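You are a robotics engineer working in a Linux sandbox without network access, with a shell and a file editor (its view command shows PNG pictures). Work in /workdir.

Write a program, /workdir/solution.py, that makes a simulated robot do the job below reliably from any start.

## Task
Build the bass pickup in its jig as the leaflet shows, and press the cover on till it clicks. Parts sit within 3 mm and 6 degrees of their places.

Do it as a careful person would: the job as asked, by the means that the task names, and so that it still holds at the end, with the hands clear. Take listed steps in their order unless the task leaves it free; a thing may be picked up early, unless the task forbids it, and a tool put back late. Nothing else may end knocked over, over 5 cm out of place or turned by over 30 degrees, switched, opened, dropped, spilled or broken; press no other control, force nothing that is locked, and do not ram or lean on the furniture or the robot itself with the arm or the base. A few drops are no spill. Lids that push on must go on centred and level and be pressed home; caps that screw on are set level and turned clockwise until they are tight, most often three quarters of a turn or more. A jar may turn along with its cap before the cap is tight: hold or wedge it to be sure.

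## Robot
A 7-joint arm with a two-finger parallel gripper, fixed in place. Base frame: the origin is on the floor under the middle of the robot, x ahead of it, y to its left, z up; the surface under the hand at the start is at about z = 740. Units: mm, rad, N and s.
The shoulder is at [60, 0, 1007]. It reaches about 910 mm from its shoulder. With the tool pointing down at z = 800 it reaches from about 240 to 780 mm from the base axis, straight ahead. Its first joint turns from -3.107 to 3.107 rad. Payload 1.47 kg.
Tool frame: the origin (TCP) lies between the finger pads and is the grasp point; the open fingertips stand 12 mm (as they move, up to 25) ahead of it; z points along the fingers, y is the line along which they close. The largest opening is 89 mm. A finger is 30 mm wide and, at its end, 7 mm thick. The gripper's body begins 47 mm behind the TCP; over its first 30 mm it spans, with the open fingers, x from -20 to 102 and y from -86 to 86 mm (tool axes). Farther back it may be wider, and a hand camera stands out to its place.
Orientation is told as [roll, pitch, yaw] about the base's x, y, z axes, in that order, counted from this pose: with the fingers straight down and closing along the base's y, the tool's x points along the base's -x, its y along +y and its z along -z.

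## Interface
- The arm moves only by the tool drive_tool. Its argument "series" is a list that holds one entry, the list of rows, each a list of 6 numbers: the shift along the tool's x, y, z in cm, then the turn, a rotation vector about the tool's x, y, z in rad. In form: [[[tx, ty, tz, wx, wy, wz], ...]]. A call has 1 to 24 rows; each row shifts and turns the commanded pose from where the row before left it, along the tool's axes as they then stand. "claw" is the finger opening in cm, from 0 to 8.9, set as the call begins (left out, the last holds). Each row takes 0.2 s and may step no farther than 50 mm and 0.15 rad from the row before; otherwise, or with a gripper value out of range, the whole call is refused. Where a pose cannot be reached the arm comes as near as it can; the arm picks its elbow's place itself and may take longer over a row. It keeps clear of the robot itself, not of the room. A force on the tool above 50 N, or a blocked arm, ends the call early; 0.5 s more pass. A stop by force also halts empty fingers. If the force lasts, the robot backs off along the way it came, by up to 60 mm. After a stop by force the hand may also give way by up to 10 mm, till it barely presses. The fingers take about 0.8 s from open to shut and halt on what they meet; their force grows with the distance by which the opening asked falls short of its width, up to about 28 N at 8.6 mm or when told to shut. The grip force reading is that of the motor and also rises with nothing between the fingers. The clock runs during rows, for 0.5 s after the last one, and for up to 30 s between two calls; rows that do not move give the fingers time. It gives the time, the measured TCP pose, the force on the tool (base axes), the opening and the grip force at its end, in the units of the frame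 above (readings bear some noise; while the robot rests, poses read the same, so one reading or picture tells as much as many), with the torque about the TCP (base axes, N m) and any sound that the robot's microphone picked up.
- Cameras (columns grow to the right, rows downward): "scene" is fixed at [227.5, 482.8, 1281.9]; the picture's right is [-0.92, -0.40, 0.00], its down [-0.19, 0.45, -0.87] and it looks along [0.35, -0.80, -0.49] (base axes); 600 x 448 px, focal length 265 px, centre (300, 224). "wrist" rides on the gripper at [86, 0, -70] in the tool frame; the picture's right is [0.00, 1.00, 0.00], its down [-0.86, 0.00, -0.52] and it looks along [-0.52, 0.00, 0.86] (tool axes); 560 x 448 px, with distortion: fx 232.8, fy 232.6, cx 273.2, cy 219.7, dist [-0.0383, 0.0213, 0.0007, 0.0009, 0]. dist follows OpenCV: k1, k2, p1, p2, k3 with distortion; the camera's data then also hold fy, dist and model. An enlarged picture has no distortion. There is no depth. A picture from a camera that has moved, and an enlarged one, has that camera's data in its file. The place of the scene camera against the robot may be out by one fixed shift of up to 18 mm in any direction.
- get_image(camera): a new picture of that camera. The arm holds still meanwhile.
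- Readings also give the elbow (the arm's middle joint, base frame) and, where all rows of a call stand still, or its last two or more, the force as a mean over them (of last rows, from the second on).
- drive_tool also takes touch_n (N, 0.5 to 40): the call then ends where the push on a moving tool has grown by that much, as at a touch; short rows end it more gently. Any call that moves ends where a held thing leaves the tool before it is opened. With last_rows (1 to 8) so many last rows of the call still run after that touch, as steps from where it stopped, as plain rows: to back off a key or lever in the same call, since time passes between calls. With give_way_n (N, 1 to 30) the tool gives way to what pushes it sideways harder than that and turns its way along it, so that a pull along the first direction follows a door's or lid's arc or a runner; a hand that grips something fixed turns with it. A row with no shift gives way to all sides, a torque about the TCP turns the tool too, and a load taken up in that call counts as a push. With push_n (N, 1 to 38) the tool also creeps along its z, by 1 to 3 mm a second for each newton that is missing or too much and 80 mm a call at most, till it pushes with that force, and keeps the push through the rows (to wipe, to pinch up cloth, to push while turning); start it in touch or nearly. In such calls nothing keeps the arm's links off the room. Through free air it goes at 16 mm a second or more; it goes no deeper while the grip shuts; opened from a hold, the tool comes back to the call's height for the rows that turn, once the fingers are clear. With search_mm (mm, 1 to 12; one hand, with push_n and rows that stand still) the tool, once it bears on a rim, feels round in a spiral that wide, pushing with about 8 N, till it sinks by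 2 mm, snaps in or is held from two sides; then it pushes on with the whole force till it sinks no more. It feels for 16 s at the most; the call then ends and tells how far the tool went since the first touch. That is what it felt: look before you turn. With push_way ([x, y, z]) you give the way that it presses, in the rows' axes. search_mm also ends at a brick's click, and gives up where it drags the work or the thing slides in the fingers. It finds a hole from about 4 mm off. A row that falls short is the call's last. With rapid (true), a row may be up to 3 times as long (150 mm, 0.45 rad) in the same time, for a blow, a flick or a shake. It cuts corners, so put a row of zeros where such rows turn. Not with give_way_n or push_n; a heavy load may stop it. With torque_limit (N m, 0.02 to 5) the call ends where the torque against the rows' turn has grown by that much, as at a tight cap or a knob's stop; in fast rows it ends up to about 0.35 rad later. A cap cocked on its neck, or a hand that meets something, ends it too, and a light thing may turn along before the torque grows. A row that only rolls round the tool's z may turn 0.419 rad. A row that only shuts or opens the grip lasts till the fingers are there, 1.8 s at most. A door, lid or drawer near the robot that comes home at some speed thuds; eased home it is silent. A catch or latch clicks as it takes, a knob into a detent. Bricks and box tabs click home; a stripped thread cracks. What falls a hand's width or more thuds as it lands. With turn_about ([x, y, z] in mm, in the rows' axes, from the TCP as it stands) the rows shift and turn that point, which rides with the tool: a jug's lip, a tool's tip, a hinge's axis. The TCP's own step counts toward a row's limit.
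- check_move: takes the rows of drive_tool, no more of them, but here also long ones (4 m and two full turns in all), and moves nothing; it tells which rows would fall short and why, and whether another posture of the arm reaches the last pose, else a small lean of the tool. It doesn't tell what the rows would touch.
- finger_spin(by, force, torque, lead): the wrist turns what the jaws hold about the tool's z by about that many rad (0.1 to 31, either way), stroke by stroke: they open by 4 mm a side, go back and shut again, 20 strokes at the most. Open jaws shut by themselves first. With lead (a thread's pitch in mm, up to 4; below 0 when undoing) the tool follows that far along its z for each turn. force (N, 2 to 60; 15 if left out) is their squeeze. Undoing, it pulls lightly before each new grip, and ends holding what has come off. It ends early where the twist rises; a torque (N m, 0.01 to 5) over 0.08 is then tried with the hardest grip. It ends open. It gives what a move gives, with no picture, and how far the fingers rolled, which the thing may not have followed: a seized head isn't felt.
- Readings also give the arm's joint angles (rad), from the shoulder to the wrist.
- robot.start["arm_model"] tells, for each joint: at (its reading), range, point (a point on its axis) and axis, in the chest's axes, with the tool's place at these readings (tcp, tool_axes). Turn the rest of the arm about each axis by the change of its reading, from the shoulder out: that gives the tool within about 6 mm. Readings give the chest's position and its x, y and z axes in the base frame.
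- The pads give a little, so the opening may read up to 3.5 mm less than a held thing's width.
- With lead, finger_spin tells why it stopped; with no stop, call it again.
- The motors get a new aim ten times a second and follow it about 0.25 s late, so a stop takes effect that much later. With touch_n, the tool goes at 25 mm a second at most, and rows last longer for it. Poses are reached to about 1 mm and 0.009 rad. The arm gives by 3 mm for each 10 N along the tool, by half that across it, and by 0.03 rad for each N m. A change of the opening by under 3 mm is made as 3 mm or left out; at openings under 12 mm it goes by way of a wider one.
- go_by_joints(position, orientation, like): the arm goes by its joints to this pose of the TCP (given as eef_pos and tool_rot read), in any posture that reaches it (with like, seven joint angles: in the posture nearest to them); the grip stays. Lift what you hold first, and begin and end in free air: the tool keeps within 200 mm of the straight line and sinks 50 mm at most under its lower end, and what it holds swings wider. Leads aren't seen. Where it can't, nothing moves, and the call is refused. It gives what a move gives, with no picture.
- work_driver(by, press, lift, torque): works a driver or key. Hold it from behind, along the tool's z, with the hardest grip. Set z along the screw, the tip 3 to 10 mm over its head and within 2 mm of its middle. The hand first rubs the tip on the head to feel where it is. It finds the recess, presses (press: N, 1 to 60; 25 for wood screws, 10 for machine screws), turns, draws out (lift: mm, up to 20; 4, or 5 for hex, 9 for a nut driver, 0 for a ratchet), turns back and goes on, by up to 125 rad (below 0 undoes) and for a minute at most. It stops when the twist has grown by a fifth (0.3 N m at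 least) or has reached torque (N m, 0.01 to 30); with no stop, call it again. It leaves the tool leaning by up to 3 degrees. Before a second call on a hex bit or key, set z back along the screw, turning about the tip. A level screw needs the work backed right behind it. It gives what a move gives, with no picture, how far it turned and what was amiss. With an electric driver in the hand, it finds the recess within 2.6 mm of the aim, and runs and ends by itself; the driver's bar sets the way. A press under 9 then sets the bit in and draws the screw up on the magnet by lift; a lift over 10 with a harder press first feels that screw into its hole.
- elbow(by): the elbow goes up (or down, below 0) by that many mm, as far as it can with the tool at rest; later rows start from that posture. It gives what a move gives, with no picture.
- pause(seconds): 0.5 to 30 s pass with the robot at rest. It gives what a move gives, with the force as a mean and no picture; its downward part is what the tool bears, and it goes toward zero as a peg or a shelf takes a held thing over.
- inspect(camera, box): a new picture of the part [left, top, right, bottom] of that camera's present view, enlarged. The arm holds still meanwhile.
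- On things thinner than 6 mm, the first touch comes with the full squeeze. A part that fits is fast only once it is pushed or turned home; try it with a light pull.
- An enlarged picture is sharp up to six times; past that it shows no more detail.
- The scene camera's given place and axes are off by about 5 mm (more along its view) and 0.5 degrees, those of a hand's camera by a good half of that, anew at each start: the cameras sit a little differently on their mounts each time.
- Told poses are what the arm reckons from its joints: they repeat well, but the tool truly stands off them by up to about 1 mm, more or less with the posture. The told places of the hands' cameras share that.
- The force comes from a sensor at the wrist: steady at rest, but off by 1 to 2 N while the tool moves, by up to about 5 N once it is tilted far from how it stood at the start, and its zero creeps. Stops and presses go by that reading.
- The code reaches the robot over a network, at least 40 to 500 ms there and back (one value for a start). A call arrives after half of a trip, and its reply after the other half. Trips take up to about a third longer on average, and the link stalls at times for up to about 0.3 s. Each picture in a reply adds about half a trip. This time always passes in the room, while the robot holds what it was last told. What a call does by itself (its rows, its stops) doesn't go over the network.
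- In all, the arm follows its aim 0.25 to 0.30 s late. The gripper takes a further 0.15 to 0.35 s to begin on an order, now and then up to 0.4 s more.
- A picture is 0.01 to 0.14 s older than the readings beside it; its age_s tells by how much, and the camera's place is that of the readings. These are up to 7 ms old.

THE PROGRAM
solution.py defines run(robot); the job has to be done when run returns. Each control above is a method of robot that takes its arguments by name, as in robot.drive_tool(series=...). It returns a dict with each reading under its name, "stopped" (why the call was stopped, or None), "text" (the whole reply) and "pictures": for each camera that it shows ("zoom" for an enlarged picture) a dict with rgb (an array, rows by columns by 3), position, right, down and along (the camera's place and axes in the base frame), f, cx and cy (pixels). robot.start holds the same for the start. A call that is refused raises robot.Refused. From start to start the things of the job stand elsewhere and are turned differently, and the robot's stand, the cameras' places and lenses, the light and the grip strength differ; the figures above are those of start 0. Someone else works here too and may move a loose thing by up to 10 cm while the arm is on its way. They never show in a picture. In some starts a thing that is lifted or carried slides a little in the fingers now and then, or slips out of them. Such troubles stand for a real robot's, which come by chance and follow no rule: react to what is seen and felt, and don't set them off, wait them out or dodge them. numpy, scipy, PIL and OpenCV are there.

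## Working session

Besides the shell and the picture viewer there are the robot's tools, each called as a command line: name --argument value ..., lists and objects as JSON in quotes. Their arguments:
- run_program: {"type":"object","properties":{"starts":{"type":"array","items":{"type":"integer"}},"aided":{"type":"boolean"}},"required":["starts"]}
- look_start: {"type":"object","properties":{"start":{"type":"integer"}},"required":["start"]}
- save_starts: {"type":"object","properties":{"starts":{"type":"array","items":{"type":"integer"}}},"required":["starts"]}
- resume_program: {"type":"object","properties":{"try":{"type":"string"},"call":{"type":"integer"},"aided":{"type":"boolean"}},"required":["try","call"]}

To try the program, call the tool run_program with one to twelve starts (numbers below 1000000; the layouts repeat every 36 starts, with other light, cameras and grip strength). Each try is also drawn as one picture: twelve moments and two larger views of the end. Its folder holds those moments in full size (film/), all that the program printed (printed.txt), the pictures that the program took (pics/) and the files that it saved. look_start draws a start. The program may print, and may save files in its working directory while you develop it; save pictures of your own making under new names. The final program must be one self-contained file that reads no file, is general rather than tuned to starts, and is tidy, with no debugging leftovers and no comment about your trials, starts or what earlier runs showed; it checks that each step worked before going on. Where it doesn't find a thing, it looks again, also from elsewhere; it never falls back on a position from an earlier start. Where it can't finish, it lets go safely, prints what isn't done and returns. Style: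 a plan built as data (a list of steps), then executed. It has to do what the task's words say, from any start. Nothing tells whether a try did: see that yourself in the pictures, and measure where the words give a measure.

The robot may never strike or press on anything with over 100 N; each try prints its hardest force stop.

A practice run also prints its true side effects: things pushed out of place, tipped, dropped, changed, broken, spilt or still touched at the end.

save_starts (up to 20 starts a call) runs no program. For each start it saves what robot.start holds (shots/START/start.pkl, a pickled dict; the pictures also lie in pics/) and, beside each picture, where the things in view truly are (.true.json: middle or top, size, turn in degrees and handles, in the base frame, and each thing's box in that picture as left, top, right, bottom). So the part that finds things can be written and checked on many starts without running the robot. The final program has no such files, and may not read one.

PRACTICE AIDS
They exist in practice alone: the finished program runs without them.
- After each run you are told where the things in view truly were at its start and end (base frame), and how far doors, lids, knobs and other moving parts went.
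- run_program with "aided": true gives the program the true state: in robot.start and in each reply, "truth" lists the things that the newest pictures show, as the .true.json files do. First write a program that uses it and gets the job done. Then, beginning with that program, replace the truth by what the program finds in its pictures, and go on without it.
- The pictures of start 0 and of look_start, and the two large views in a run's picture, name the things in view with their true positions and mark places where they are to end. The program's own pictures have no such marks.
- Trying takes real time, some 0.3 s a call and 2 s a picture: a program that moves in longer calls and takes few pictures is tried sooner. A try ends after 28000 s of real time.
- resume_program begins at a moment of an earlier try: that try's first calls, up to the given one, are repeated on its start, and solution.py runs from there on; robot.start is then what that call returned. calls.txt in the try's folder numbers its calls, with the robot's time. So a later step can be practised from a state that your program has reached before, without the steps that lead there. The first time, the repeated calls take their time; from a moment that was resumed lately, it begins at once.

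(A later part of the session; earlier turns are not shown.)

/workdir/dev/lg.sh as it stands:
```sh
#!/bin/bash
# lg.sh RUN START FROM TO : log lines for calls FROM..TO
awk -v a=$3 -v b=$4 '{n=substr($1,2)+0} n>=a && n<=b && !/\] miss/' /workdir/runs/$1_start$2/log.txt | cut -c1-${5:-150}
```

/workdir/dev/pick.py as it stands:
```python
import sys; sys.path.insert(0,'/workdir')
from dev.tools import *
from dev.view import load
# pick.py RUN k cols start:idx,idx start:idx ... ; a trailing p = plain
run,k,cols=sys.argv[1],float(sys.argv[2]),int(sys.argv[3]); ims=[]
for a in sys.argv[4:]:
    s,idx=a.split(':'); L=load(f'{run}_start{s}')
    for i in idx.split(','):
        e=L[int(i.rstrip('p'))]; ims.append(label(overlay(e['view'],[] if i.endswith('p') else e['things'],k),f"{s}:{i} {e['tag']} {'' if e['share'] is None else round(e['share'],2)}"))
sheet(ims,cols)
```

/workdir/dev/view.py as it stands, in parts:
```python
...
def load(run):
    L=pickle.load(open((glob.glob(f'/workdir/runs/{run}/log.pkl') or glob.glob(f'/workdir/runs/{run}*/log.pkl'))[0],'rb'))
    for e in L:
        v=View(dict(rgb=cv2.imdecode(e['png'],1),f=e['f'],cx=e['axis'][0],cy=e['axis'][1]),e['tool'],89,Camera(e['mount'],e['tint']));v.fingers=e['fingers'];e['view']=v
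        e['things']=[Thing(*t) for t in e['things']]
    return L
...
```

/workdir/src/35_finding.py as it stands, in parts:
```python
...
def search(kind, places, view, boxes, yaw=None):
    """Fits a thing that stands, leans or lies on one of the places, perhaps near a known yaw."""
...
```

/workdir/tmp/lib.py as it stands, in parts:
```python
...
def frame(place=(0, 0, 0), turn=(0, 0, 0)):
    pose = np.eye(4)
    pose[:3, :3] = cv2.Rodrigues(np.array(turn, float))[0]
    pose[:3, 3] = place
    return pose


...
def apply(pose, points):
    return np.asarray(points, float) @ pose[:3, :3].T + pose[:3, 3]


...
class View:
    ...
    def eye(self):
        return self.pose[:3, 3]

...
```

```bash
cd /workdir && cat > dev/gauge.py <<'EOF'
import sys,glob,re,collections,numpy as np
G=collections.defaultdict(list)
for d in sorted(glob.glob(f'/workdir/runs/{sys.argv[1]}_start*')):
    kind=None; loc=collections.defaultdict(list)
    for l in open(d+'/log.txt'):
        w=l.split()
        if w[2]=='placed': kind=w[3]; G['share '+kind].append(float(w[4]))
        if w[2]=='hover': hk=w[3]; G['hover '+hk].append(float(w[4]))
        if w[2]=='look': G['look '+w[3]].append(float(l.split('moved')[0].split()[-1]))
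        if w[2]=='push': push=(float(w[3]),float(w[4]))
        if w[2]=='press' and kind: 
            k=kind+('' if push[0]==6 else ' click'); G['first '+k].append(float(w[3])); G['gauge '+k].append(float(w[4])); G['push '+k].append(push[1])
        if w[2] in('touch','search'):
            v=[float(x) for x in re.search(r'\[([^\]]*)\]',l.split(w[2],1)[1]).group(1).split()]
            if w[2]=='touch': fall=float(l.split('fall')[1].split()[0])
            G[w[2]+' '+hk+(' deep' if fall>1.5 else '')].append(v[2]-fall)
for k in sorted(G):
    v=np.array(G[k]); print(f'{k:22s} n={len(v):3d}', np.percentile(v,[0,5,25,50,75,95,100]).round(2))
EOF
python dev/gauge.py 018
```

```text
first coil             n= 32 [-0.3  -0.3  -0.2  -0.1   0.    0.14  0.3 ]
first cover            n=  8 [0.98 1.02 1.08 1.13 1.18 1.37 1.48]
first cover click      n= 10 [1.08 1.08 1.1  1.18 1.28 1.38 1.38]
first magnet           n= 16 [-0.7  -0.62 -0.5  -0.4  -0.3  -0.1  -0.1 ]
first plate            n= 16 [-0.43 -0.2   0.05  0.07  0.1   0.3   0.37]
first pole             n= 66 [-0.3 -0.2  0.   0.1  0.2  0.4  1.7]
gauge coil             n= 32 [-0.5 -0.4 -0.3 -0.1  0.   0.2  0.4]
gauge cover            n=  8 [0.98 1.02 1.08 1.18 1.28 1.34 1.38]
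gauge cover click      n= 10 [-0.32 -0.28 -0.22 -0.07  0.06  1.13  1.18]
gauge magnet           n= 16 [-0.7  -0.62 -0.43 -0.4  -0.38 -0.2  -0.2 ]
gauge plate            n= 16 [-0.13 -0.13 -0.03  0.07  0.2   0.37  0.37]
gauge pole             n= 66 [-0.5  -0.2   0.    0.1   0.2   0.38  1.8 ]
hover coil             n= 29 [0.32 0.72 0.83 0.87 0.88 0.91 0.94]
hover cover            n= 14 [0.33 0.34 0.88 0.89 0.9  0.91 0.92]
hover magnet           n=  9 [0.65 0.65 0.66 0.66 0.7  0.73 0.74]
hover plate            n=  9 [0.78 0.78 0.8  0.84 0.84 0.89 0.91]
hover pole             n= 84 [0.55 0.58 0.67 0.7  0.75 0.8  0.98]
look coil              n= 20 [0.65 0.73 0.8  0.85 0.9  0.94 0.95]
look cover             n= 12 [0.56 0.57 0.85 0.92 0.96 0.98 0.98]
look magnet            n= 10 [0.68 0.73 0.81 0.83 0.86 0.92 0.92]
look plate             n= 11 [0.73 0.78 0.87 0.9  0.92 0.93 0.94]
look pole              n= 85 [0.2  0.68 0.79 0.86 0.9  0.94 0.95]
push coil              n= 32 [-0.5  -0.4  -0.3  -0.2  -0.1   0.04  0.2 ]
push cover             n=  8 [0.58 0.58 0.66 0.78 0.8  0.94 0.98]
push cover click       n= 10 [-1.22 -0.86 -0.32 -0.22 -0.12  0.03  0.08]
push magnet            n= 16 [-0.8  -0.65 -0.52 -0.5  -0.4  -0.2  -0.2 ]
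push plate             n= 16 [-0.53 -0.31 -0.23 -0.13 -0.03  0.1   0.17]
push pole              n= 66 [-0.3 -0.2  0.   0.1  0.2  0.4  1.7]
search coil            n= 17 [-0.3  -0.22  0.2   1.5   2.3   5.3  12.9 ]
search cover           n=  5 [1.1  1.22 1.7  2.6  2.8  2.8  2.8 ]
search magnet          n=  8 [-3.2  -2.22 -0.32 -0.3   0.    0.06  0.1 ]
search plate           n=  8 [0.1  0.14 0.2  0.3  0.4  0.59 0.7 ]
search pole            n=  1 [-0.2 -0.2 -0.2 -0.2 -0.2 -0.2 -0.2]
search pole deep       n=  1 [-0.4 -0.4 -0.4 -0.4 -0.4 -0.4 -0.4]
share coil             n= 19 [0.2  0.22 0.82 0.88 0.91 0.94 0.94]
share cover            n= 12 [0.4  0.4  0.44 0.96 0.97 0.98 0.98]
share magnet           n=  8 [0.71 0.73 0.78 0.79 0.83 0.93 0.93]
share plate            n= 10 [0.29 0.31 0.7  0.84 0.84 0.88 0.89]
share pole             n= 73 [0.31 0.36 0.84 0.89 0.91 0.94 0.95]
touch coil             n= 17 [-0.1  -0.02  0.6   2.3  13.   14.9  14.9 ]
touch coil deep        n=  8 [-0.4  -0.37 -0.15 -0.1   0.02  0.1   0.1 ]
touch cover            n= 11 [ 1.4   1.45  1.55  1.9   3.   17.65 17.9 ]
touch magnet           n=  8 [-1.1  -0.78 -0.2   0.    0.15  0.56  0.7 ]
touch plate            n=  8 [0.1  0.14 0.28 0.45 1.38 3.23 3.3 ]
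touch pole             n=  1 [-0.2 -0.2 -0.2 -0.2 -0.2 -0.2 -0.2]
touch pole deep        n= 63 [-0.5  -0.49 -0.2  -0.1   0.    0.2  12.9 ]
```

```bash
cd /workdir && grep -v "\] push\|\] press\|\] grip" runs/018_start55/log.txt | awk '{n=substr($1,2)+0} n>=335 || n<60' | cut -c1-165 | sed 's/; the commanded.*//' | head -90
```

```text
[35 p15] miss [ 1.2 -3.1 -0.9] [0. 0. 0.] [-0.325, 0.429, 0.248, 1.922, -0.15, 0.803, 1.585] time: 49.5 eef_pos: [601.1, -53.2, 823.9] tool_rot: [-0.003, 0.005, 1.56
[46 p20] calibration [ 0.2  3.6  4.3  1.2  1.2 -1.2  2.7  0.9 -1.5] [0.3 0.3 0.6 0.5 0.6]
[49 p20] rise 0.45863986500216924
[56 p23] examine pole 0.92 [ 552.9 -129.5  744.7] yaw -102.0 tilt 90.0 0.79
[339 p64] look pole [ 404.5 -170.9  744.8] yaw 18.0 tilt 90.0 0.56 moved [ 0.7 -0.2 -0. ]
[342 p65] look pole [ 404.1 -170.2  744.8] yaw 17.4 tilt 90.0 0.63 moved [-0.5  0.7 -0. ]
[344 p65] down cost 3.1 lean 65 twist 2.3 open 20 floor True [ 0.1  1.1 12.5] [-0.7 -0.2  1.6]
[345 p65] down cost 3.1 lean 65 twist 2.3 open 20 floor True [-0.1  1.3 12.2] [-0.9 -0.4  3. ]
[345 p65] TROUBLE pole 4 into the near coil the fingers do not get down beside the pole
[348 p66] placed pole 0.39 [-1.  -0.8 -0.2] [1.  0.8 0.2]
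[389 p85] examine pole 0.73 [ 397.5 -149.   744.8] yaw 20.3 tilt 90.0 0.5
[397 p89] examine pole 0.48 [356.4 -33.7 762. ] yaw -5.0 tilt 0.0 0.2
[403 p92] examine pole 0.43 [620.9 -78.2 764.8] yaw 2.0 tilt 90.0 0.27
[409 p95] examine pole 0.7 [578.5  78.5 757.1] yaw -9.2 tilt 0.0 0.25
[409 p95] survey jig(597,-49,0) stand(557,136,0) cover(364,3,0) rest(531,-209,0)
[409 p95] TROUBLE pole 4 into the near coil no pole is to be seen
[412 p96] placed pole 0.39 [-1.1 -0.1 -0.2] [1.1 0.1 0.2]
[453 p115] examine pole 0.7 [ 397.6 -149.3  744.8] yaw -161.5 tilt 90.0 0.61
[453 p115] survey jig(597,-49,0) stand(557,136,0) cover(365,3,0) rest(532,-210,0) pole(401,-160,90)
[455 p116] look pole [ 397.6 -149.5  744.8] yaw -155.3 tilt 90.0 0.67 moved [ 0.1 -0.2 -0. ]
[457 p116] down cost 3.4 lean 65 twist 5.5 open 20 floor True [0.5 0.1 0.4] [0.1 0.2 1. ]
[462 p117] hover pole 0.71 slid [ 0.1  0.  -0.6] [ 0.3  3.  -0. ]
[464 p117] park pole [ 400. -160.  740.] yaw 64.8 tilt 0.0 [ 0.3 -0.7  1.4] [0.2 0.2 0.7]
[468 p118] look pole [ 401.4 -160.   740. ] yaw 54.4 tilt 0.0 0.87 moved [1.4 0.  0. ]
[470 p118] down cost 0.0 lean 0 twist 1.6 open 20 floor False [ 0.2 -0.1 -0.7] [-0.3  0.2  0.4]
[474 p119] hover pole 0.75 slid [ 0.1 -0.2 -0.7] [-5.5 18.8 -0.1]
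[476 p119] touch [-0.2  0.2  9.1] fall 7.5 [0.  0.3 0.8]
[480 p120] placed pole 0.84 [0.  0.1 2.1] [0.  0.1 2.1]
[486 p120] TROUBLE pole 4 into the near coil not in its seat
[488 p121] look pole [584.9 -22.5 779. ] yaw 82.8 tilt 0.0 0.2 moved [-0.1 -1.7  9.9]
[488 p121] TROUBLE pole 4 into the near coil the pole is not where it was
[490 p122] placed pole 0.84 [ 0.7 -0.   1.4] [0.7 0.  1.4]
[539 p142] examine pole 0.4 [357.7 -28.3 764.8] yaw 146.1 tilt 37.6 0.26
[545 p145] examine pole 0.52 [619.5 -84.8 764.7] yaw 178.2 tilt 90.0 0.29
[551 p148] examine pole 0.61 [576.7 203.  761.7] yaw -89.6 tilt 78.1 0.26
[551 p148] survey jig(597,-49,0) stand(557,136,0) cover(365,3,0) rest(532,-209,0)
[551 p148] TROUBLE pole 4 into the near coil no pole is to be seen
[554 p149] placed pole 0.87 [-1.   0.5  1.3] [1.  0.5 1.3]
[562 p150] placed cover 0.4 [-1.3 -0.2 -0.1] [1.4 0.2 0.4]
[596 p166] survey jig(597,-49,0) stand(557,135,0) cover(364,3,0) rest(532,-209,0)
[599 p167] look cover [365.4   3.5 740. ] yaw 93.9 tilt 0.1 0.56 moved [1.  0.3 0. ]
[599 p167] TROUBLE cover over the coils the cover is not where it was
[602 p168] placed cover 0.42 [-1.  -1.1  1.1] [1.2 1.4 1.5]
[636 p184] survey jig(597,-49,0) stand(557,135,0) cover(365,2,0) rest(532,-210,0)
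[638 p185] look cover [365.2   3.4 740. ] yaw 93.9 tilt 0.1 0.58 moved [0.  1.5 0. ]
[638 p185] TROUBLE cover over the coils the cover is not where it was
[641 p186] placed cover 0.4 [-1.2 -1.   1.2] [1.4 1.2 1.6]
[675 p202] survey jig(597,-49,0) stand(557,135,0) cover(365,2,0) rest(533,-210,0)
[677 p203] look cover [364.9   3.3 740. ] yaw 93.8 tilt 0.1 0.92 moved [-0.4  1.   0. ]
[679 p203] down cost 0.0 lean 0 twist 1.6 open 62 floor False [ 0.2  0.3 -0.7] [0.1 0.  0. ]
[683 p204] hover cover 0.89 slid [ 0.5 -0.1 -0.6] [-4.8  1.4  0.2]
[685 p204] touch [ 0.8 -0.6  3. ] fall 0.0 [0.  0.4 0.5]
[686 p204] search [ 0.4 -0.6  2.8] [-0.9  1.3  7.7] 
[690 p205] hover cover 0.89 slid [ 0. -0. -0.] [-0.3  0.4  0.6]
[692 p205] touch [ 0.2 -0.1  3. ] fall 0.0 [0.2 0.2 0.3]
[693 p205] search [0.  0.1 2.8] [-0.5  0.5  7.5] 
[697 p206] hover cover 0.88 slid [-0.  0. -0.] [ 0.6 -0.1  0.4]
[699 p206] touch [ 0.5 -0.5  2.8] fall 0.0 [0.5 0.  0.3]
[700 p206] search [ 0.  -0.4  2.6] [0.5 0.5 7.5] 
[702 p206] TROUBLE cover over the coils the cover does not go into its seat
[704 p207] hover cover 0.9 slid [-0.  0.  0.] [ 0.4 -0.8 -0. ]
[706 p207] park cover [440. -40. 740.] yaw 84.0 tilt 0.0 [0.3 0.1 1.1] [-0.2  0.  -0.3]
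[711 p208] placed cover 0.45 [-1.1 -0.1  1.1] [1.3 0.3 1.8]
[745 p224] survey jig(597,-49,0) stand(557,136,0) cover(440,-40,0) rest(531,-209,0)
[748 p225] look cover [440.4 -40.1 740. ] yaw 84.2 tilt 0.1 0.79 moved [ 0.9 -0.2  0. ]
[750 p225] down cost 0.0 lean 0 twist 1.6 open 62 floor False [ 0.4  0.  -0.4] [ 0.5 -0.2  0.1]
[754 p226] hover cover 0.88 slid [-0.3 -0.1 -0.8] [1.  3.2 6.6]
[756 p226] touch [ 0.  -0.1  1.4] fall 0.0 [ 0.4 -0.3  0.3]
[760 p227] placed cover 0.97 [0.  0.  1.5] [0.1 0.1 1.6]
[769 p227] EVENT snap None [599.7, -49.3, 804.5]
[770 p227] EVENT None stopped in row 2: the held thing left the tool [598.1, -49.2, 805.7]
[773 p227] cpu 294
```

```bash
cd /workdir && grep "\] push\|\] press" runs/018_start55/log.txt | awk '{n=substr($1,2)+0} n>=478' | cut -c1-100; dev/lg.sh 018 55 318 338; python dev/pick.py 018 0.8 4 55:64,65,65p,116,120p,149p,204p,226p
```

```text
[483 p120] push 6 1.7 [-1.5  0.1  5.6] False
[485 p120] press 1.7 1.7 [-0.2  0.2  0.5] [ 0.9 -0.5]
[493 p122] push 6 1.7 [-1.4  0.   5.4] False
[495 p122] press 1.7 1.8 [-0.2  0.3  0.4] [0.7 0.1]
[557 p149] push 6 0.2 [-1.3  0.9  5.6] False
[559 p149] press 0.2 0.2 [0.  0.2 0. ] [ 0.2 -0.6]
[763 p227] push 6 0.88 [-1.  -0.6  5.6] False
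[765 p227] press 1.18 1.18 [ 0.5 -0.1  0.2] [0.7 0.2]
[769 p227] push 20 -1.22 [-4.1 -0.7 16.2] True
[771 p227] press 1.18 -0.02 [ 0.4 -0.4  0.6] [1.2 0.2]
[318 p61] placed pole 0.9 [-0.9 -0.   1.1] [0.9 0.  1.1]
[321 p61] push 6 0.0 [-1.3  0.   5.4] False
[323 p61] press -0.2 -0.2 [ 0.  -0.1  0.7] [ 0.1 -0.3]
[326 p62] look pole [ 552.7 -129.6  744.8] yaw 76.8 tilt 90.0 0.91 moved [-0.1 -0.   0. ]
[328 p62] down cost 5.2 lean 0 twist 1.7 open 33 floor True [ 0.4 -0.1 -0.5] [-0.1  0.1  0.7]
[329 p62] grip 22.8 [-1.3  0.2  1.4]
[332 p63] hover pole 0.98 slid [-0.  -0.  -0.4] [ 0.4 -0.9 -0.3]
[334 p63] park pole [ 403.8 -170.7  744.8] yaw 19.8 tilt 90.0 [0.6 0.  0.6] [-0.1  0.   0.2]
```

View /workdir/tmp/a.png

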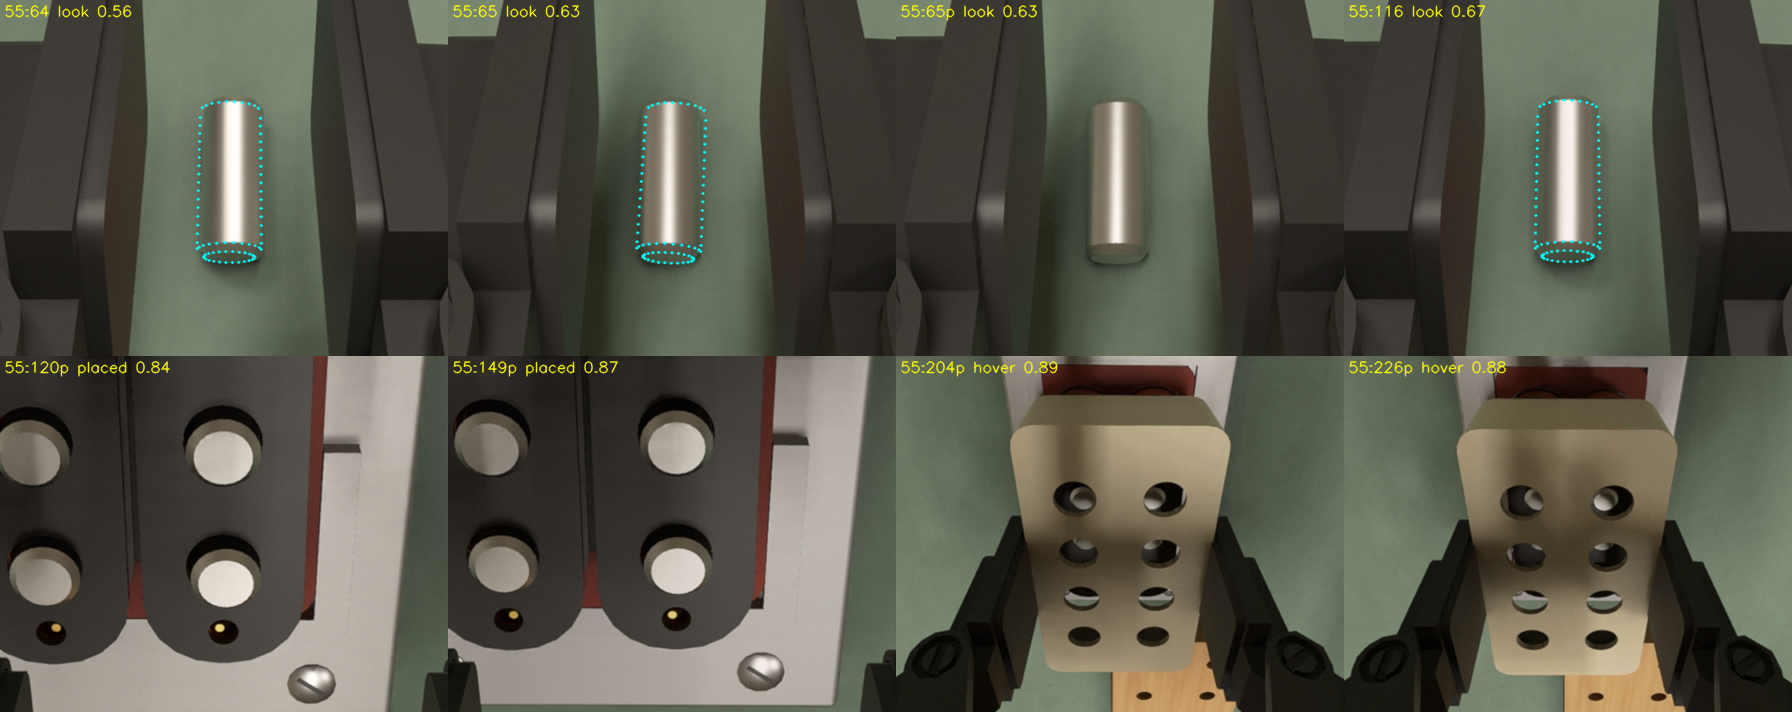

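```bash
cd /workdir && grep -E "^(343|344|345|456|457|458) " runs/018_start55/joints.txt; cat > dev/fk.py <<'EOF'
import sys; sys.path.insert(0,'/workdir')
from dev.tools import *
M=pickle.load(open('/workdir/shots/0/start.pkl','rb'))['arm_model']
def fk(q):
    T=np.eye(4); P=[]
    for i in range(7):
        p=np.array(M['point'][i])+(0,0,1007); a=np.array(M['axis'][i])
        P.append(apply(T,p)); T=T@frame(p,a*(q[i]-M['at'][i]))@frame(-p)
    return np.array(P+[apply(T,np.array(M['tcp'])+(0,0,1007))])
if __name__=='__main__':
    import re
    for l in open(f'/workdir/runs/{sys.argv[1]}/joints.txt'):
        if l.split()[0] in sys.argv[2:]:
            print(l.split()[0], fk(eval(re.findall(r'\[[^\]]*\]',l)[2]))[3:].round().tolist())
EOF
python dev/fk.py 018_start55 345 457; ls runs/018_start55/film | head -20; sed -n '340,348p' runs/018_start55/calls.txt
```

```text
343 drive_tool [395.4, -138.9, 784.2] [0.002, 1.134, 1.869] [-1.861, -0.562, 2.046, 2.698, -1.415, 0.648, 2.904] 18.9 [-0.6, 0.1, 0.2]
344 drive_tool [394.9, -138.7, 776.2] [0.0, 1.129, 1.867] [-1.883, -0.597, 2.072, 2.69, -1.419, 0.62, 2.929] 18.9 [-0.7, -0.2, 1.6]
345 drive_tool [394.7, -138.5, 775.9] [0.002, 1.124, 1.869] [-1.883, -0.595, 2.068, 2.691, -1.419, 0.616, 2.925] 18.9 [-0.9, -0.4, 3.0]
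456 drive_tool [409.0, -180.0, 784.5] [0.004, 1.129, -1.22] [-1.653, 1.613, 1.375, 1.557, -0.581, 1.868, -1.95] 19.6 [-0.1, 0.3, 0.8]
457 drive_tool [408.9, -179.3, 764.2] [0.004, 1.129, -1.22] [-1.648, 1.649, 1.361, 1.541, -0.62, 1.859, -1.963] 19.6 [0.1, 0.2, 1.0]
458 drive_tool [408.9, -179.3, 764.2] [0.004, 1.129, -1.22] [-1.648, 1.649, 1.361, 1.541, -0.62, 1.859, -1.963] 9.2 [0.0, 0.2, 0.5]
345 [[161.0, 162.0, 1236.0], [323.0, 39.0, 950.0], [323.0, 39.0, 950.0], [355.0, -10.0, 841.0], [394.0, -139.0, 776.0]]
457 [[89.0, -294.0, 973.0], [414.0, -402.0, 896.0], [414.0, -402.0, 896.0], [455.0, -307.0, 828.0], [409.0, -180.0, 764.0]]
00_0s.png
01_37s.png
02_107s.png
03_171s.png
04_251s.png
05_349s.png
06_534s.png
07_733s.png
08_924s.png
09_1081s.png
10_1335s.png
11_1561s.png
340 684.1 s drive_tool
341 688.4 s drive_tool
342 688.4 s inspect
343 692.8 s drive_tool
344 695.0 s drive_tool
345 696.1 s drive_tool
346 697.7 s drive_tool
347 700.7 s drive_tool
348 700.8 s inspect
```

```bash
cd /workdir && python - <<'EOF'
import cv2,numpy as np
ims=[cv2.imread(f'runs/018_start55/film/{n}.png') for n in ('06_534s','07_733s','08_924s','10_1335s')]
print(ims[0].shape)
cv2.imwrite('tmp/a.png',np.vstack([np.hstack(ims[:2]),np.hstack(ims[2:])]))
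EOF
```

```text
(400, 640, 3)
```

View /workdir/tmp/a.png

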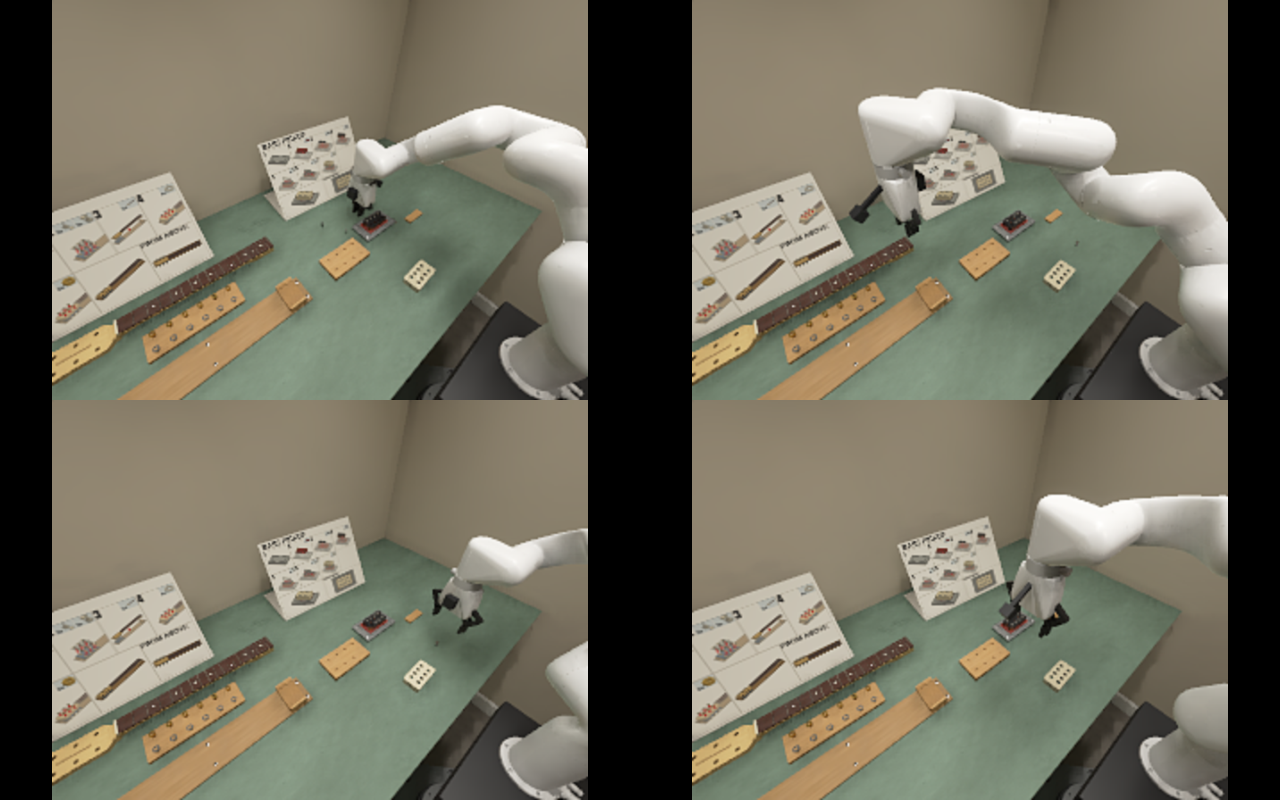

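```bash
cd /workdir && grep -v "\] push\|\] press\|\] grip" runs/018_start71/log.txt | awk '{n=substr($1,2)+0} n>=115 && n<=150 || n>=280 && n<=345' | cut -c1-135 | sed 's/; the commanded.*//' | head -50;  python dev/pick.py 018 0.8 4 55:167,185 71:28,29,30,31
```

```text
[120 p29] look coil [435.8 -26.7 740. ] yaw 167.6 tilt 0.1 0.83 moved [-0.8  0.6  0. ]
[122 p29] down cost 0.1 lean 0 twist 3.0 open 32 floor False [-0.1  0.2 -0.6] [-0.2  0.3  0.3]
[126 p30] hover coil 0.85 slid [ 0.6 -0.  -1. ] [1.3 2.5 5.2]
[128 p30] touch [-0.1  0.1  3.9] fall 0.0 [ 0.   1.6 -0.8]
[129 p30] search [0.1 0.1 2. ] [-0.8  3.3  7.2] 
[133 p31] hover coil 0.84 slid [ 0.2 -0.  -0.2] [0.4 3.8 0.8]
[135 p31] touch [0.1 0.2 2.3] fall 0.0 [-0.3  0.2  0.2]
[136 p31] search [-0.2  0.   2.3] [-0.4  1.3  7.2] 
[139 p31] miss [ 1.5 -0.1 -2.3] [0. 0. 0.] [-2.286, -0.958, 2.07, 1.593, 0.913, 1.154, 1.147] time: 345.9 eef_pos: [658.9, 48.1, 813.3]
[141 p32] hover coil 0.88 slid [-0.  0.  0.] [1.  0.1 0.2]
[143 p32] touch [0.2 0.2 2.3] fall 0.0 [-0.1  0.3  0.4]
[144 p32] search [0.1 0.1 2.2] [-0.2  1.7  7.3] 
[146 p32] TROUBLE far coil onto its pins the coil does not go into its seat
[148 p33] hover coil 0.88 slid [-0. -0.  0.] [-2.   0.7 -1.1]
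[280 p76] hover coil 0.9 slid [ 0.1  0.  -0.1] [1.2 2.4 0.2]
[282 p76] touch [ 0.6 -0.  14.9] fall 0.0 [-0.4  0.6  0.6]
[283 p76] search [-0.2  1.2  3.4] [-0.7  0.4  4.6] : it sank and bears again, or is held from two sides; 
[284 p76] TROUBLE far coil onto its pins the coil does not go into its seat
[286 p77] hover coil 0.87 slid [ 0.1  0.  -0. ] [-0.3  0.3 -0.3]
[289 p77] park coil [460. -40. 740.] yaw 84.3 tilt 0.0 [-0.2 -0.1  1.7] [0.  0.4 0.6]
[294 p78] placed coil 0.2 [-0.  -1.1  0.9] [0.  1.3 1. ]
[337 p98] examine pole 0.82 [712.8 270.8 740. ] yaw 17.9 tilt 0.0 0.4
```

View /workdir/tmp/a.png

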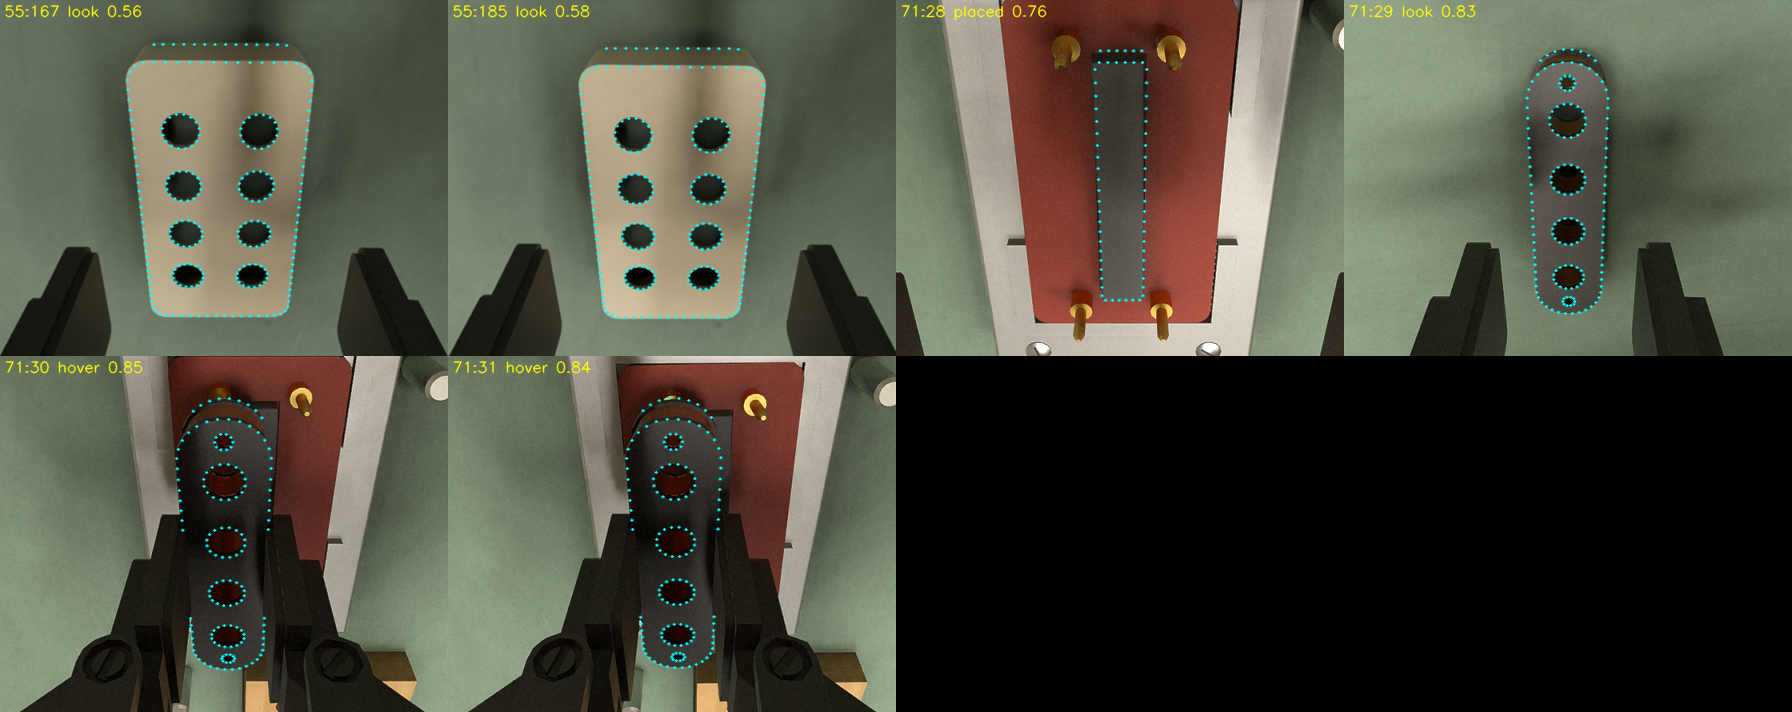

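```bash
cd /workdir && wc -l src/*.py dev/hooks.py && cat src/10_frames.py src/20_shapes.py
```

```text
   94 src/10_frames.py
  230 src/20_shapes.py
  223 src/30_vision.py
  159 src/35_finding.py
  132 src/40_hand.py
   53 src/50_calibration.py
  111 src/55_survey.py
  178 src/60_grasps.py
  154 src/70_work.py
  117 src/80_plan.py
   39 dev/hooks.py
 1490 total
"""Builds the bass pickup in its jig, step by step as the leaflet shows.

Lengths are in mm, angles in rad, forces in N. A pose is a 4 x 4 matrix.
Every thing has its origin in the middle of its underside, with x along its length.
"""
import itertools
from contextlib import suppress
from dataclasses import dataclass, field

import cv2
import numpy as np
from scipy import ndimage
from scipy.optimize import least_squares
from scipy.spatial import KDTree
from scipy.spatial.transform import Rotation

UP = np.array([0.0, 0.0, 1.0])
FINGERS_DOWN = np.diag([-1.0, 1.0, -1.0, 1.0])
SHOULDER = np.array([60.0, 0.0, 1007.0])
BENCH = 740.0


class Trouble(Exception):
    """Something did not go as planned; the step may be tried again."""


# ---------------------------------------------------------------- poses

def frame(place=(0, 0, 0), turn=(0, 0, 0)):
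    pose = np.eye(4)
    pose[:3, :3] = cv2.Rodrigues(np.array(turn, float))[0]
    pose[:3, 3] = place
    return pose


def inverse(pose):
    return np.linalg.inv(pose)


def apply(pose, points):
    return np.asarray(points, float) @ pose[:3, :3].T + pose[:3, 3]


def turn_of(pose):
    return Rotation.from_matrix(pose[:3, :3]).as_rotvec()


def shifted(pose, by):
    return frame(by) @ pose


def unit(vectors):
    return vectors / np.maximum(np.linalg.norm(vectors, axis=-1, keepdims=True), 1e-9)


def turn_between(a, b):
    """The shortest rotation vector that takes direction a to direction b."""
    axis = np.cross(a, b)
    return unit(axis) * np.arctan2(np.linalg.norm(axis), np.dot(a, b))


def heading(pose):
    return np.arctan2(pose[1, 0], pose[0, 0])


def tilt(pose):
    """How far the pose's z axis is from upright, either end up."""
    return np.arccos(min(1.0, abs(pose[2, 2])))


def tool_pose(place, yaw, lean=(0, 0, 0)):
    return frame(place, lean) @ frame(turn=yaw * UP) @ FINGERS_DOWN


def yaw_and_lean(tool):
    lean = turn_between(-UP, tool[:3, 2])
    return heading(frame(turn=-lean) @ tool @ FINGERS_DOWN), lean


def bearing(place):
    return np.arctan2(place[1] - SHOULDER[1], place[0] - SHOULDER[0])


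def twist(tool):
    """The tool's yaw against the arm's bearing. The last joint cannot pass twist 0."""
    return (yaw_and_lean(tool)[0] - bearing(tool[:3, 3])) % (2 * np.pi)


def in_reach(tool):
    """Whether the arm takes this pose with some room to spare in stretch and twist."""
    to_flange = apply(tool, (0, 0, -247)) - SHOULDER
    along = to_flange @ tool[:3, 2]
    across = np.sqrt(to_flange @ to_flange - along ** 2)
    return 200 < np.hypot(across - 76, along) < 638 and abs(twist(tool) - np.pi) < np.pi - 0.4


# ---------------------------------------------------------------- shapes

PITCH = 19.0                                # between the poles of one row
ROW = 11.75                                 # from the pickup's middle to either row
PIN = 39.5                                  # from the pickup's middle to the pins
HOLES = PITCH * np.array([-1.5, -0.5, 0.5, 1.5])
PIN_WIDTH = 3.2
RECESS_FLOOR, PLATE_TOP, COLLAR_TOP, PIN_TOP, COIL_TOP = 2.0, 4.0, 10.0, 21.5, 23.0
JIG_FLOOR, FENCE_TOP = 16.0, 19.0
CORNERS = np.array(list(itertools.product((False, True), repeat=3)))


@dataclass(eq=False)
class Shape:
    size: tuple                 # length, width and height of the body
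    colour: str
    edges: np.ndarray           # rows of: point, tangent, the normals of the two faces that meet
    extras: list = field(default_factory=list)      # boxes (low, high) that stand out of the body
    reversible: bool = False    # it is the same upside down
    round: bool = False

    def __post_init__(self):
        length, width, height = self.size
        self.middle = np.array([0, 0, height / 2])
        self.flips = [(1, 1, 1), (-1, -1, 1)] + [(1, -1, -1), (-1, 1, -1)] * self.reversible
        self.boxes = [((-length / 2, -width / 2, 0), (length / 2, width / 2, height)), *self.extras]
        self.skin = np.vstack([box_skin(*box) for box in self.boxes])
        if self.round:
            radius = np.hypot(*self.skin[:, :2].T)
            self.skin[:, :2] *= np.minimum(1, width / 2 / np.maximum(radius, 1e-6))[:, None]


def box_skin(low, high, spacing=2.5):
    """Points all over the surface of a box."""
    ticks = [np.linspace(a, b, int((b - a) / spacing) + 2) for a, b in zip(low, high)]
    points = np.stack(np.meshgrid(*ticks), -1).reshape(-1, 3)
    return points[(np.isclose(points, low) | np.isclose(points, high)).any(1)]


def straight(a, b, normal):
    """A piece of a plane contour, as rows of x, y and the outward normal."""
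    count = max(3, int(np.linalg.norm(np.subtract(b, a)) / 3))
    share = (np.arange(count)[:, None] + 0.5) / count
    return np.hstack([np.multiply(a, 1 - share) + np.multiply(b, share), np.tile(normal, (count, 1))])


def arc(x, y, radius, count, start=0.0, span=2 * np.pi):
    angles = start + span * (np.arange(count) + 0.5) / count
    normals = np.column_stack([np.cos(angles), np.sin(angles)])
    return np.hstack([(x, y) + radius * normals, normals])


def four_fold(*quarter):
    """A contour's first quarter with its three mirror images."""
    return np.vstack([np.vstack(quarter) * (sx, sy, sx, sy) for sx in (1, -1) for sy in (1, -1)])


def oblong(a, b, corner=0.0):
    pieces = [straight((0, b), (a - corner, b), (0, 1))]
    if corner < b:
        pieces.append(straight((a, 0), (a, b - corner), (1, 0)))
    if corner:
        pieces.append(arc(a - corner, b - corner, corner, int(corner * 0.7), span=np.pi / 2))
    return four_fold(*pieces)


def rim(contour, z, face=1.0, slope=0.0):
    """A contour as an edge at height z, between its wall and a face that looks up (1), down (-1)
    or is not to be told from the ground behind it (0). A slope makes that face a chamfer."""
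    x, y, nx, ny = contour.T
    zero = np.zeros_like(x)
    other = unit(np.column_stack([slope * nx, slope * ny, zero + face]))
    return np.column_stack([x, y, zero + z, -ny, nx, zero, nx, ny, zero, other])


def prism(contour, top, bottom=0.0):
    return np.vstack([rim(contour, top), rim(contour, bottom, -1)])


def step(contour, *heights):
    """The edges of a low wall, which show only where the wall faces the camera."""
    return np.vstack([rim(contour, z, 0) for z in heights])


def pole_edges(radius, length, chamfer):
    flank = [(0, side * radius, z, 0, 0, 1, 1, 0, 0, 1, 0, 0)
             for side in (1, -1) for z in np.linspace(2, length - 2, 16)]
    end, shoulder = arc(0, 0, radius - chamfer, 24), arc(0, 0, radius, 24)
    ends = np.vstack([rim(end, length), rim(end, 0, -1)])
    ends[:, 6:9] = 0
    return np.vstack([flank, ends, rim(shoulder, length - chamfer, 1, 1), rim(shoulder, chamfer, -1, 1)])


def grid(xs, ys):
    return list(itertools.product(xs, ys))


INWARD = (1, 1, -1, -1)
SHAPES = {
    "jig": Shape(
        (149, 83, JIG_FLOOR), "grey",
        np.vstack([
            rim(oblong(74.3, 41.3), JIG_FLOOR - 0.2),
            rim(four_fold(arc(66.2, 28, 4.2, 12)), JIG_FLOOR + 0.2),
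            step(four_fold(straight((50.5, 0), (50.5, 26), (-1, 0)), straight((56, 0), (56, 27), (1, 0)),
                           straight((21, 27.5), (49, 27.5), (0, -1)), straight((21, 33), (50, 33), (0, 1)),
                           straight((20, 28), (20, 32.5), (-1, 0))), JIG_FLOOR, FENCE_TOP)]),
        [((20, -33, JIG_FLOOR), (56, 33, FENCE_TOP)), ((-56, -33, JIG_FLOOR), (-20, 33, FENCE_TOP))]),
    "plate": Shape(
        (100, 54, PLATE_TOP), "red",
        np.vstack([
            prism(oblong(50, 27, 5.2), PLATE_TOP),
            step(oblong(36.5, 6.5) * INWARD, PLATE_TOP, RECESS_FLOOR),
            rim(four_fold(arc(PIN, ROW, 3.2, 16)), COLLAR_TOP),
            rim(four_fold(arc(PIN, ROW, 0.6, 6)), PIN_TOP)]),
        [((x - 2, y - 2, PLATE_TOP), (x + 2, y + 2, PIN_TOP)) for x, y in grid((-PIN, PIN), (-ROW, ROW))]),
    "magnet": Shape((72, 12, 8), "grey", prism(oblong(35.9, 5.9), 7.9), reversible=True),
    "coil": Shape(
        (90.5, 22.5, 13), "grey",
        np.vstack([prism(oblong(45.25, 11.25, 11.25), 13),
                   *(rim(arc(x, 0, 5.15, 16), 13) for x in HOLES),
                   *(rim(arc(x, 0, 2.1, 10), 13) for x in (-PIN, PIN))]),
        reversible=True),
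    "cover": Shape(
        (98.5, 52.5, 22), "grey",
        np.vstack([prism(oblong(49.25, 26.25, 6.25), 22),
                   *(rim(arc(x, y, 5.6, 16), 22) for x, y in grid(HOLES, (-ROW, ROW)))])),
    "pole": Shape((9.5, 9.5, 22.7), "grey", pole_edges(4.75, 22.7, 1.0), reversible=True, round=True),
    "stand": Shape((152, 84, 17), "wood", prism(oblong(75.7, 41.7), 16.8)),
    "rest": Shape((80, 28, 10), "wood", prism(oblong(39.7, 13.7), 9.8)),
}


@dataclass(eq=False)
class Thing:
    kind: str
    pose: np.ndarray
    placed: bool = False

    @property
    def shape(self):
        return SHAPES[self.kind]

    @property
    def centre(self):
        return apply(self.pose, self.shape.middle)

    def skin(self):
        return apply(self.pose, self.shape.skin)

    def boxes(self):
        return [(self.pose, *box) for box in self.shape.boxes]

    def attitude(self):
        """The pose of its middle with the axes renamed so that z is nearest to upright, and its size along them."""
        axes, size = self.pose[:3, :3], np.array(self.shape.size)
        if self.shape.round and tilt(self.pose) > 1.1:
            side = unit(np.cross(UP, axes[:, 2]))
            axes, size = np.column_stack([axes[:, 2], side, np.cross(axes[:, 2], side)]), size[::-1]
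        elif not self.shape.round and abs(axes[2, 1]) > abs(axes[2, 2]):
            axes, size = axes[:, (0, 2, 1)] * (1, -1, 1), size[[0, 2, 1]]
        pose = frame(self.centre)
        pose[:3, :3] = axes if axes[2, 2] > 0 else axes * (1, -1, -1)
        return pose, size

    def levelled(self):
        """The same thing, turned about its middle onto its nearest side."""
        turn = turn_between(self.attitude()[0][:3, 2], UP)
        return Thing(self.kind, frame(self.centre, turn) @ frame(-self.centre) @ self.pose)


def boxes_of(things):
    return [box for thing in things for box in thing.boxes()]


def corners(boxes):
    return np.vstack([apply(pose, np.where(CORNERS, high, low)) for pose, low, high in boxes])


def box_distance(points, boxes):
    """From each point to the nearest of the boxes (pose, low, high); below 0 inside."""
    nearest = np.full(len(points), np.inf)
    for pose, low, high in boxes:
        local = (points - pose[:3, 3]) @ pose[:3, :3]
        beyond = np.maximum(low - local, local - high)
        distance = np.linalg.norm(np.maximum(beyond, 0), axis=1) + np.minimum(beyond.max(1), 0)
        nearest = np.minimum(nearest, distance)
    return nearest


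def on_top(places, boxes, below=np.inf):
    """The places (x, y) with the height of the bench or of the highest box there that ends below that height."""
    heights = np.full(len(places), BENCH)
    for box in boxes:
        top = corners([box])[:, 2].max()
        if top < below:
            under = box_distance(np.column_stack([places, np.full(len(places), top - 1.5)]), [box]) < -1
            heights[under] = np.maximum(heights[under], top)
    return np.column_stack([places, heights])


def fingertip(opening):
    """How far the fingertips stand ahead of the TCP. The fingers swing on 55 mm links."""
    return np.sqrt(55.0 ** 2 - (opening / 2 - 9.0) ** 2) - 29.9


def finger_boxes(tool, opening, shut=None):
    """Both fingers, with all the room that they sweep between the two openings."""
    shut = opening if shut is None else shut
    tip, inner, outer = max(fingertip(opening), fingertip(shut)), shut / 2, opening / 2
    boxes = []
    for mirror in (tool, tool @ frame(turn=np.pi * UP)):
        boxes += [(mirror, (-15, inner, -60), (15, outer + 7, tip)),
                  (mirror, (-9, inner + 2, -60), (9, outer + 14, tip - 17)),
                  (mirror, (-18, inner + 2, -60), (18, outer + 27, tip - 45))]
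    return boxes


def lowest(boxes):
    return corners(boxes)[:, 2].min()


def body_boxes(tool):
    """The gripper's body, its camera and the wrist."""
    return [(tool, (-22, -72, -80), (22, 72, -45)),
            (tool, (-40, -60, -160), (40, 60, -75)),
            (tool, (20, -25, -110), (106, 25, -56)),
            (tool, (-55, -55, -300), (55, 55, -150))]
```

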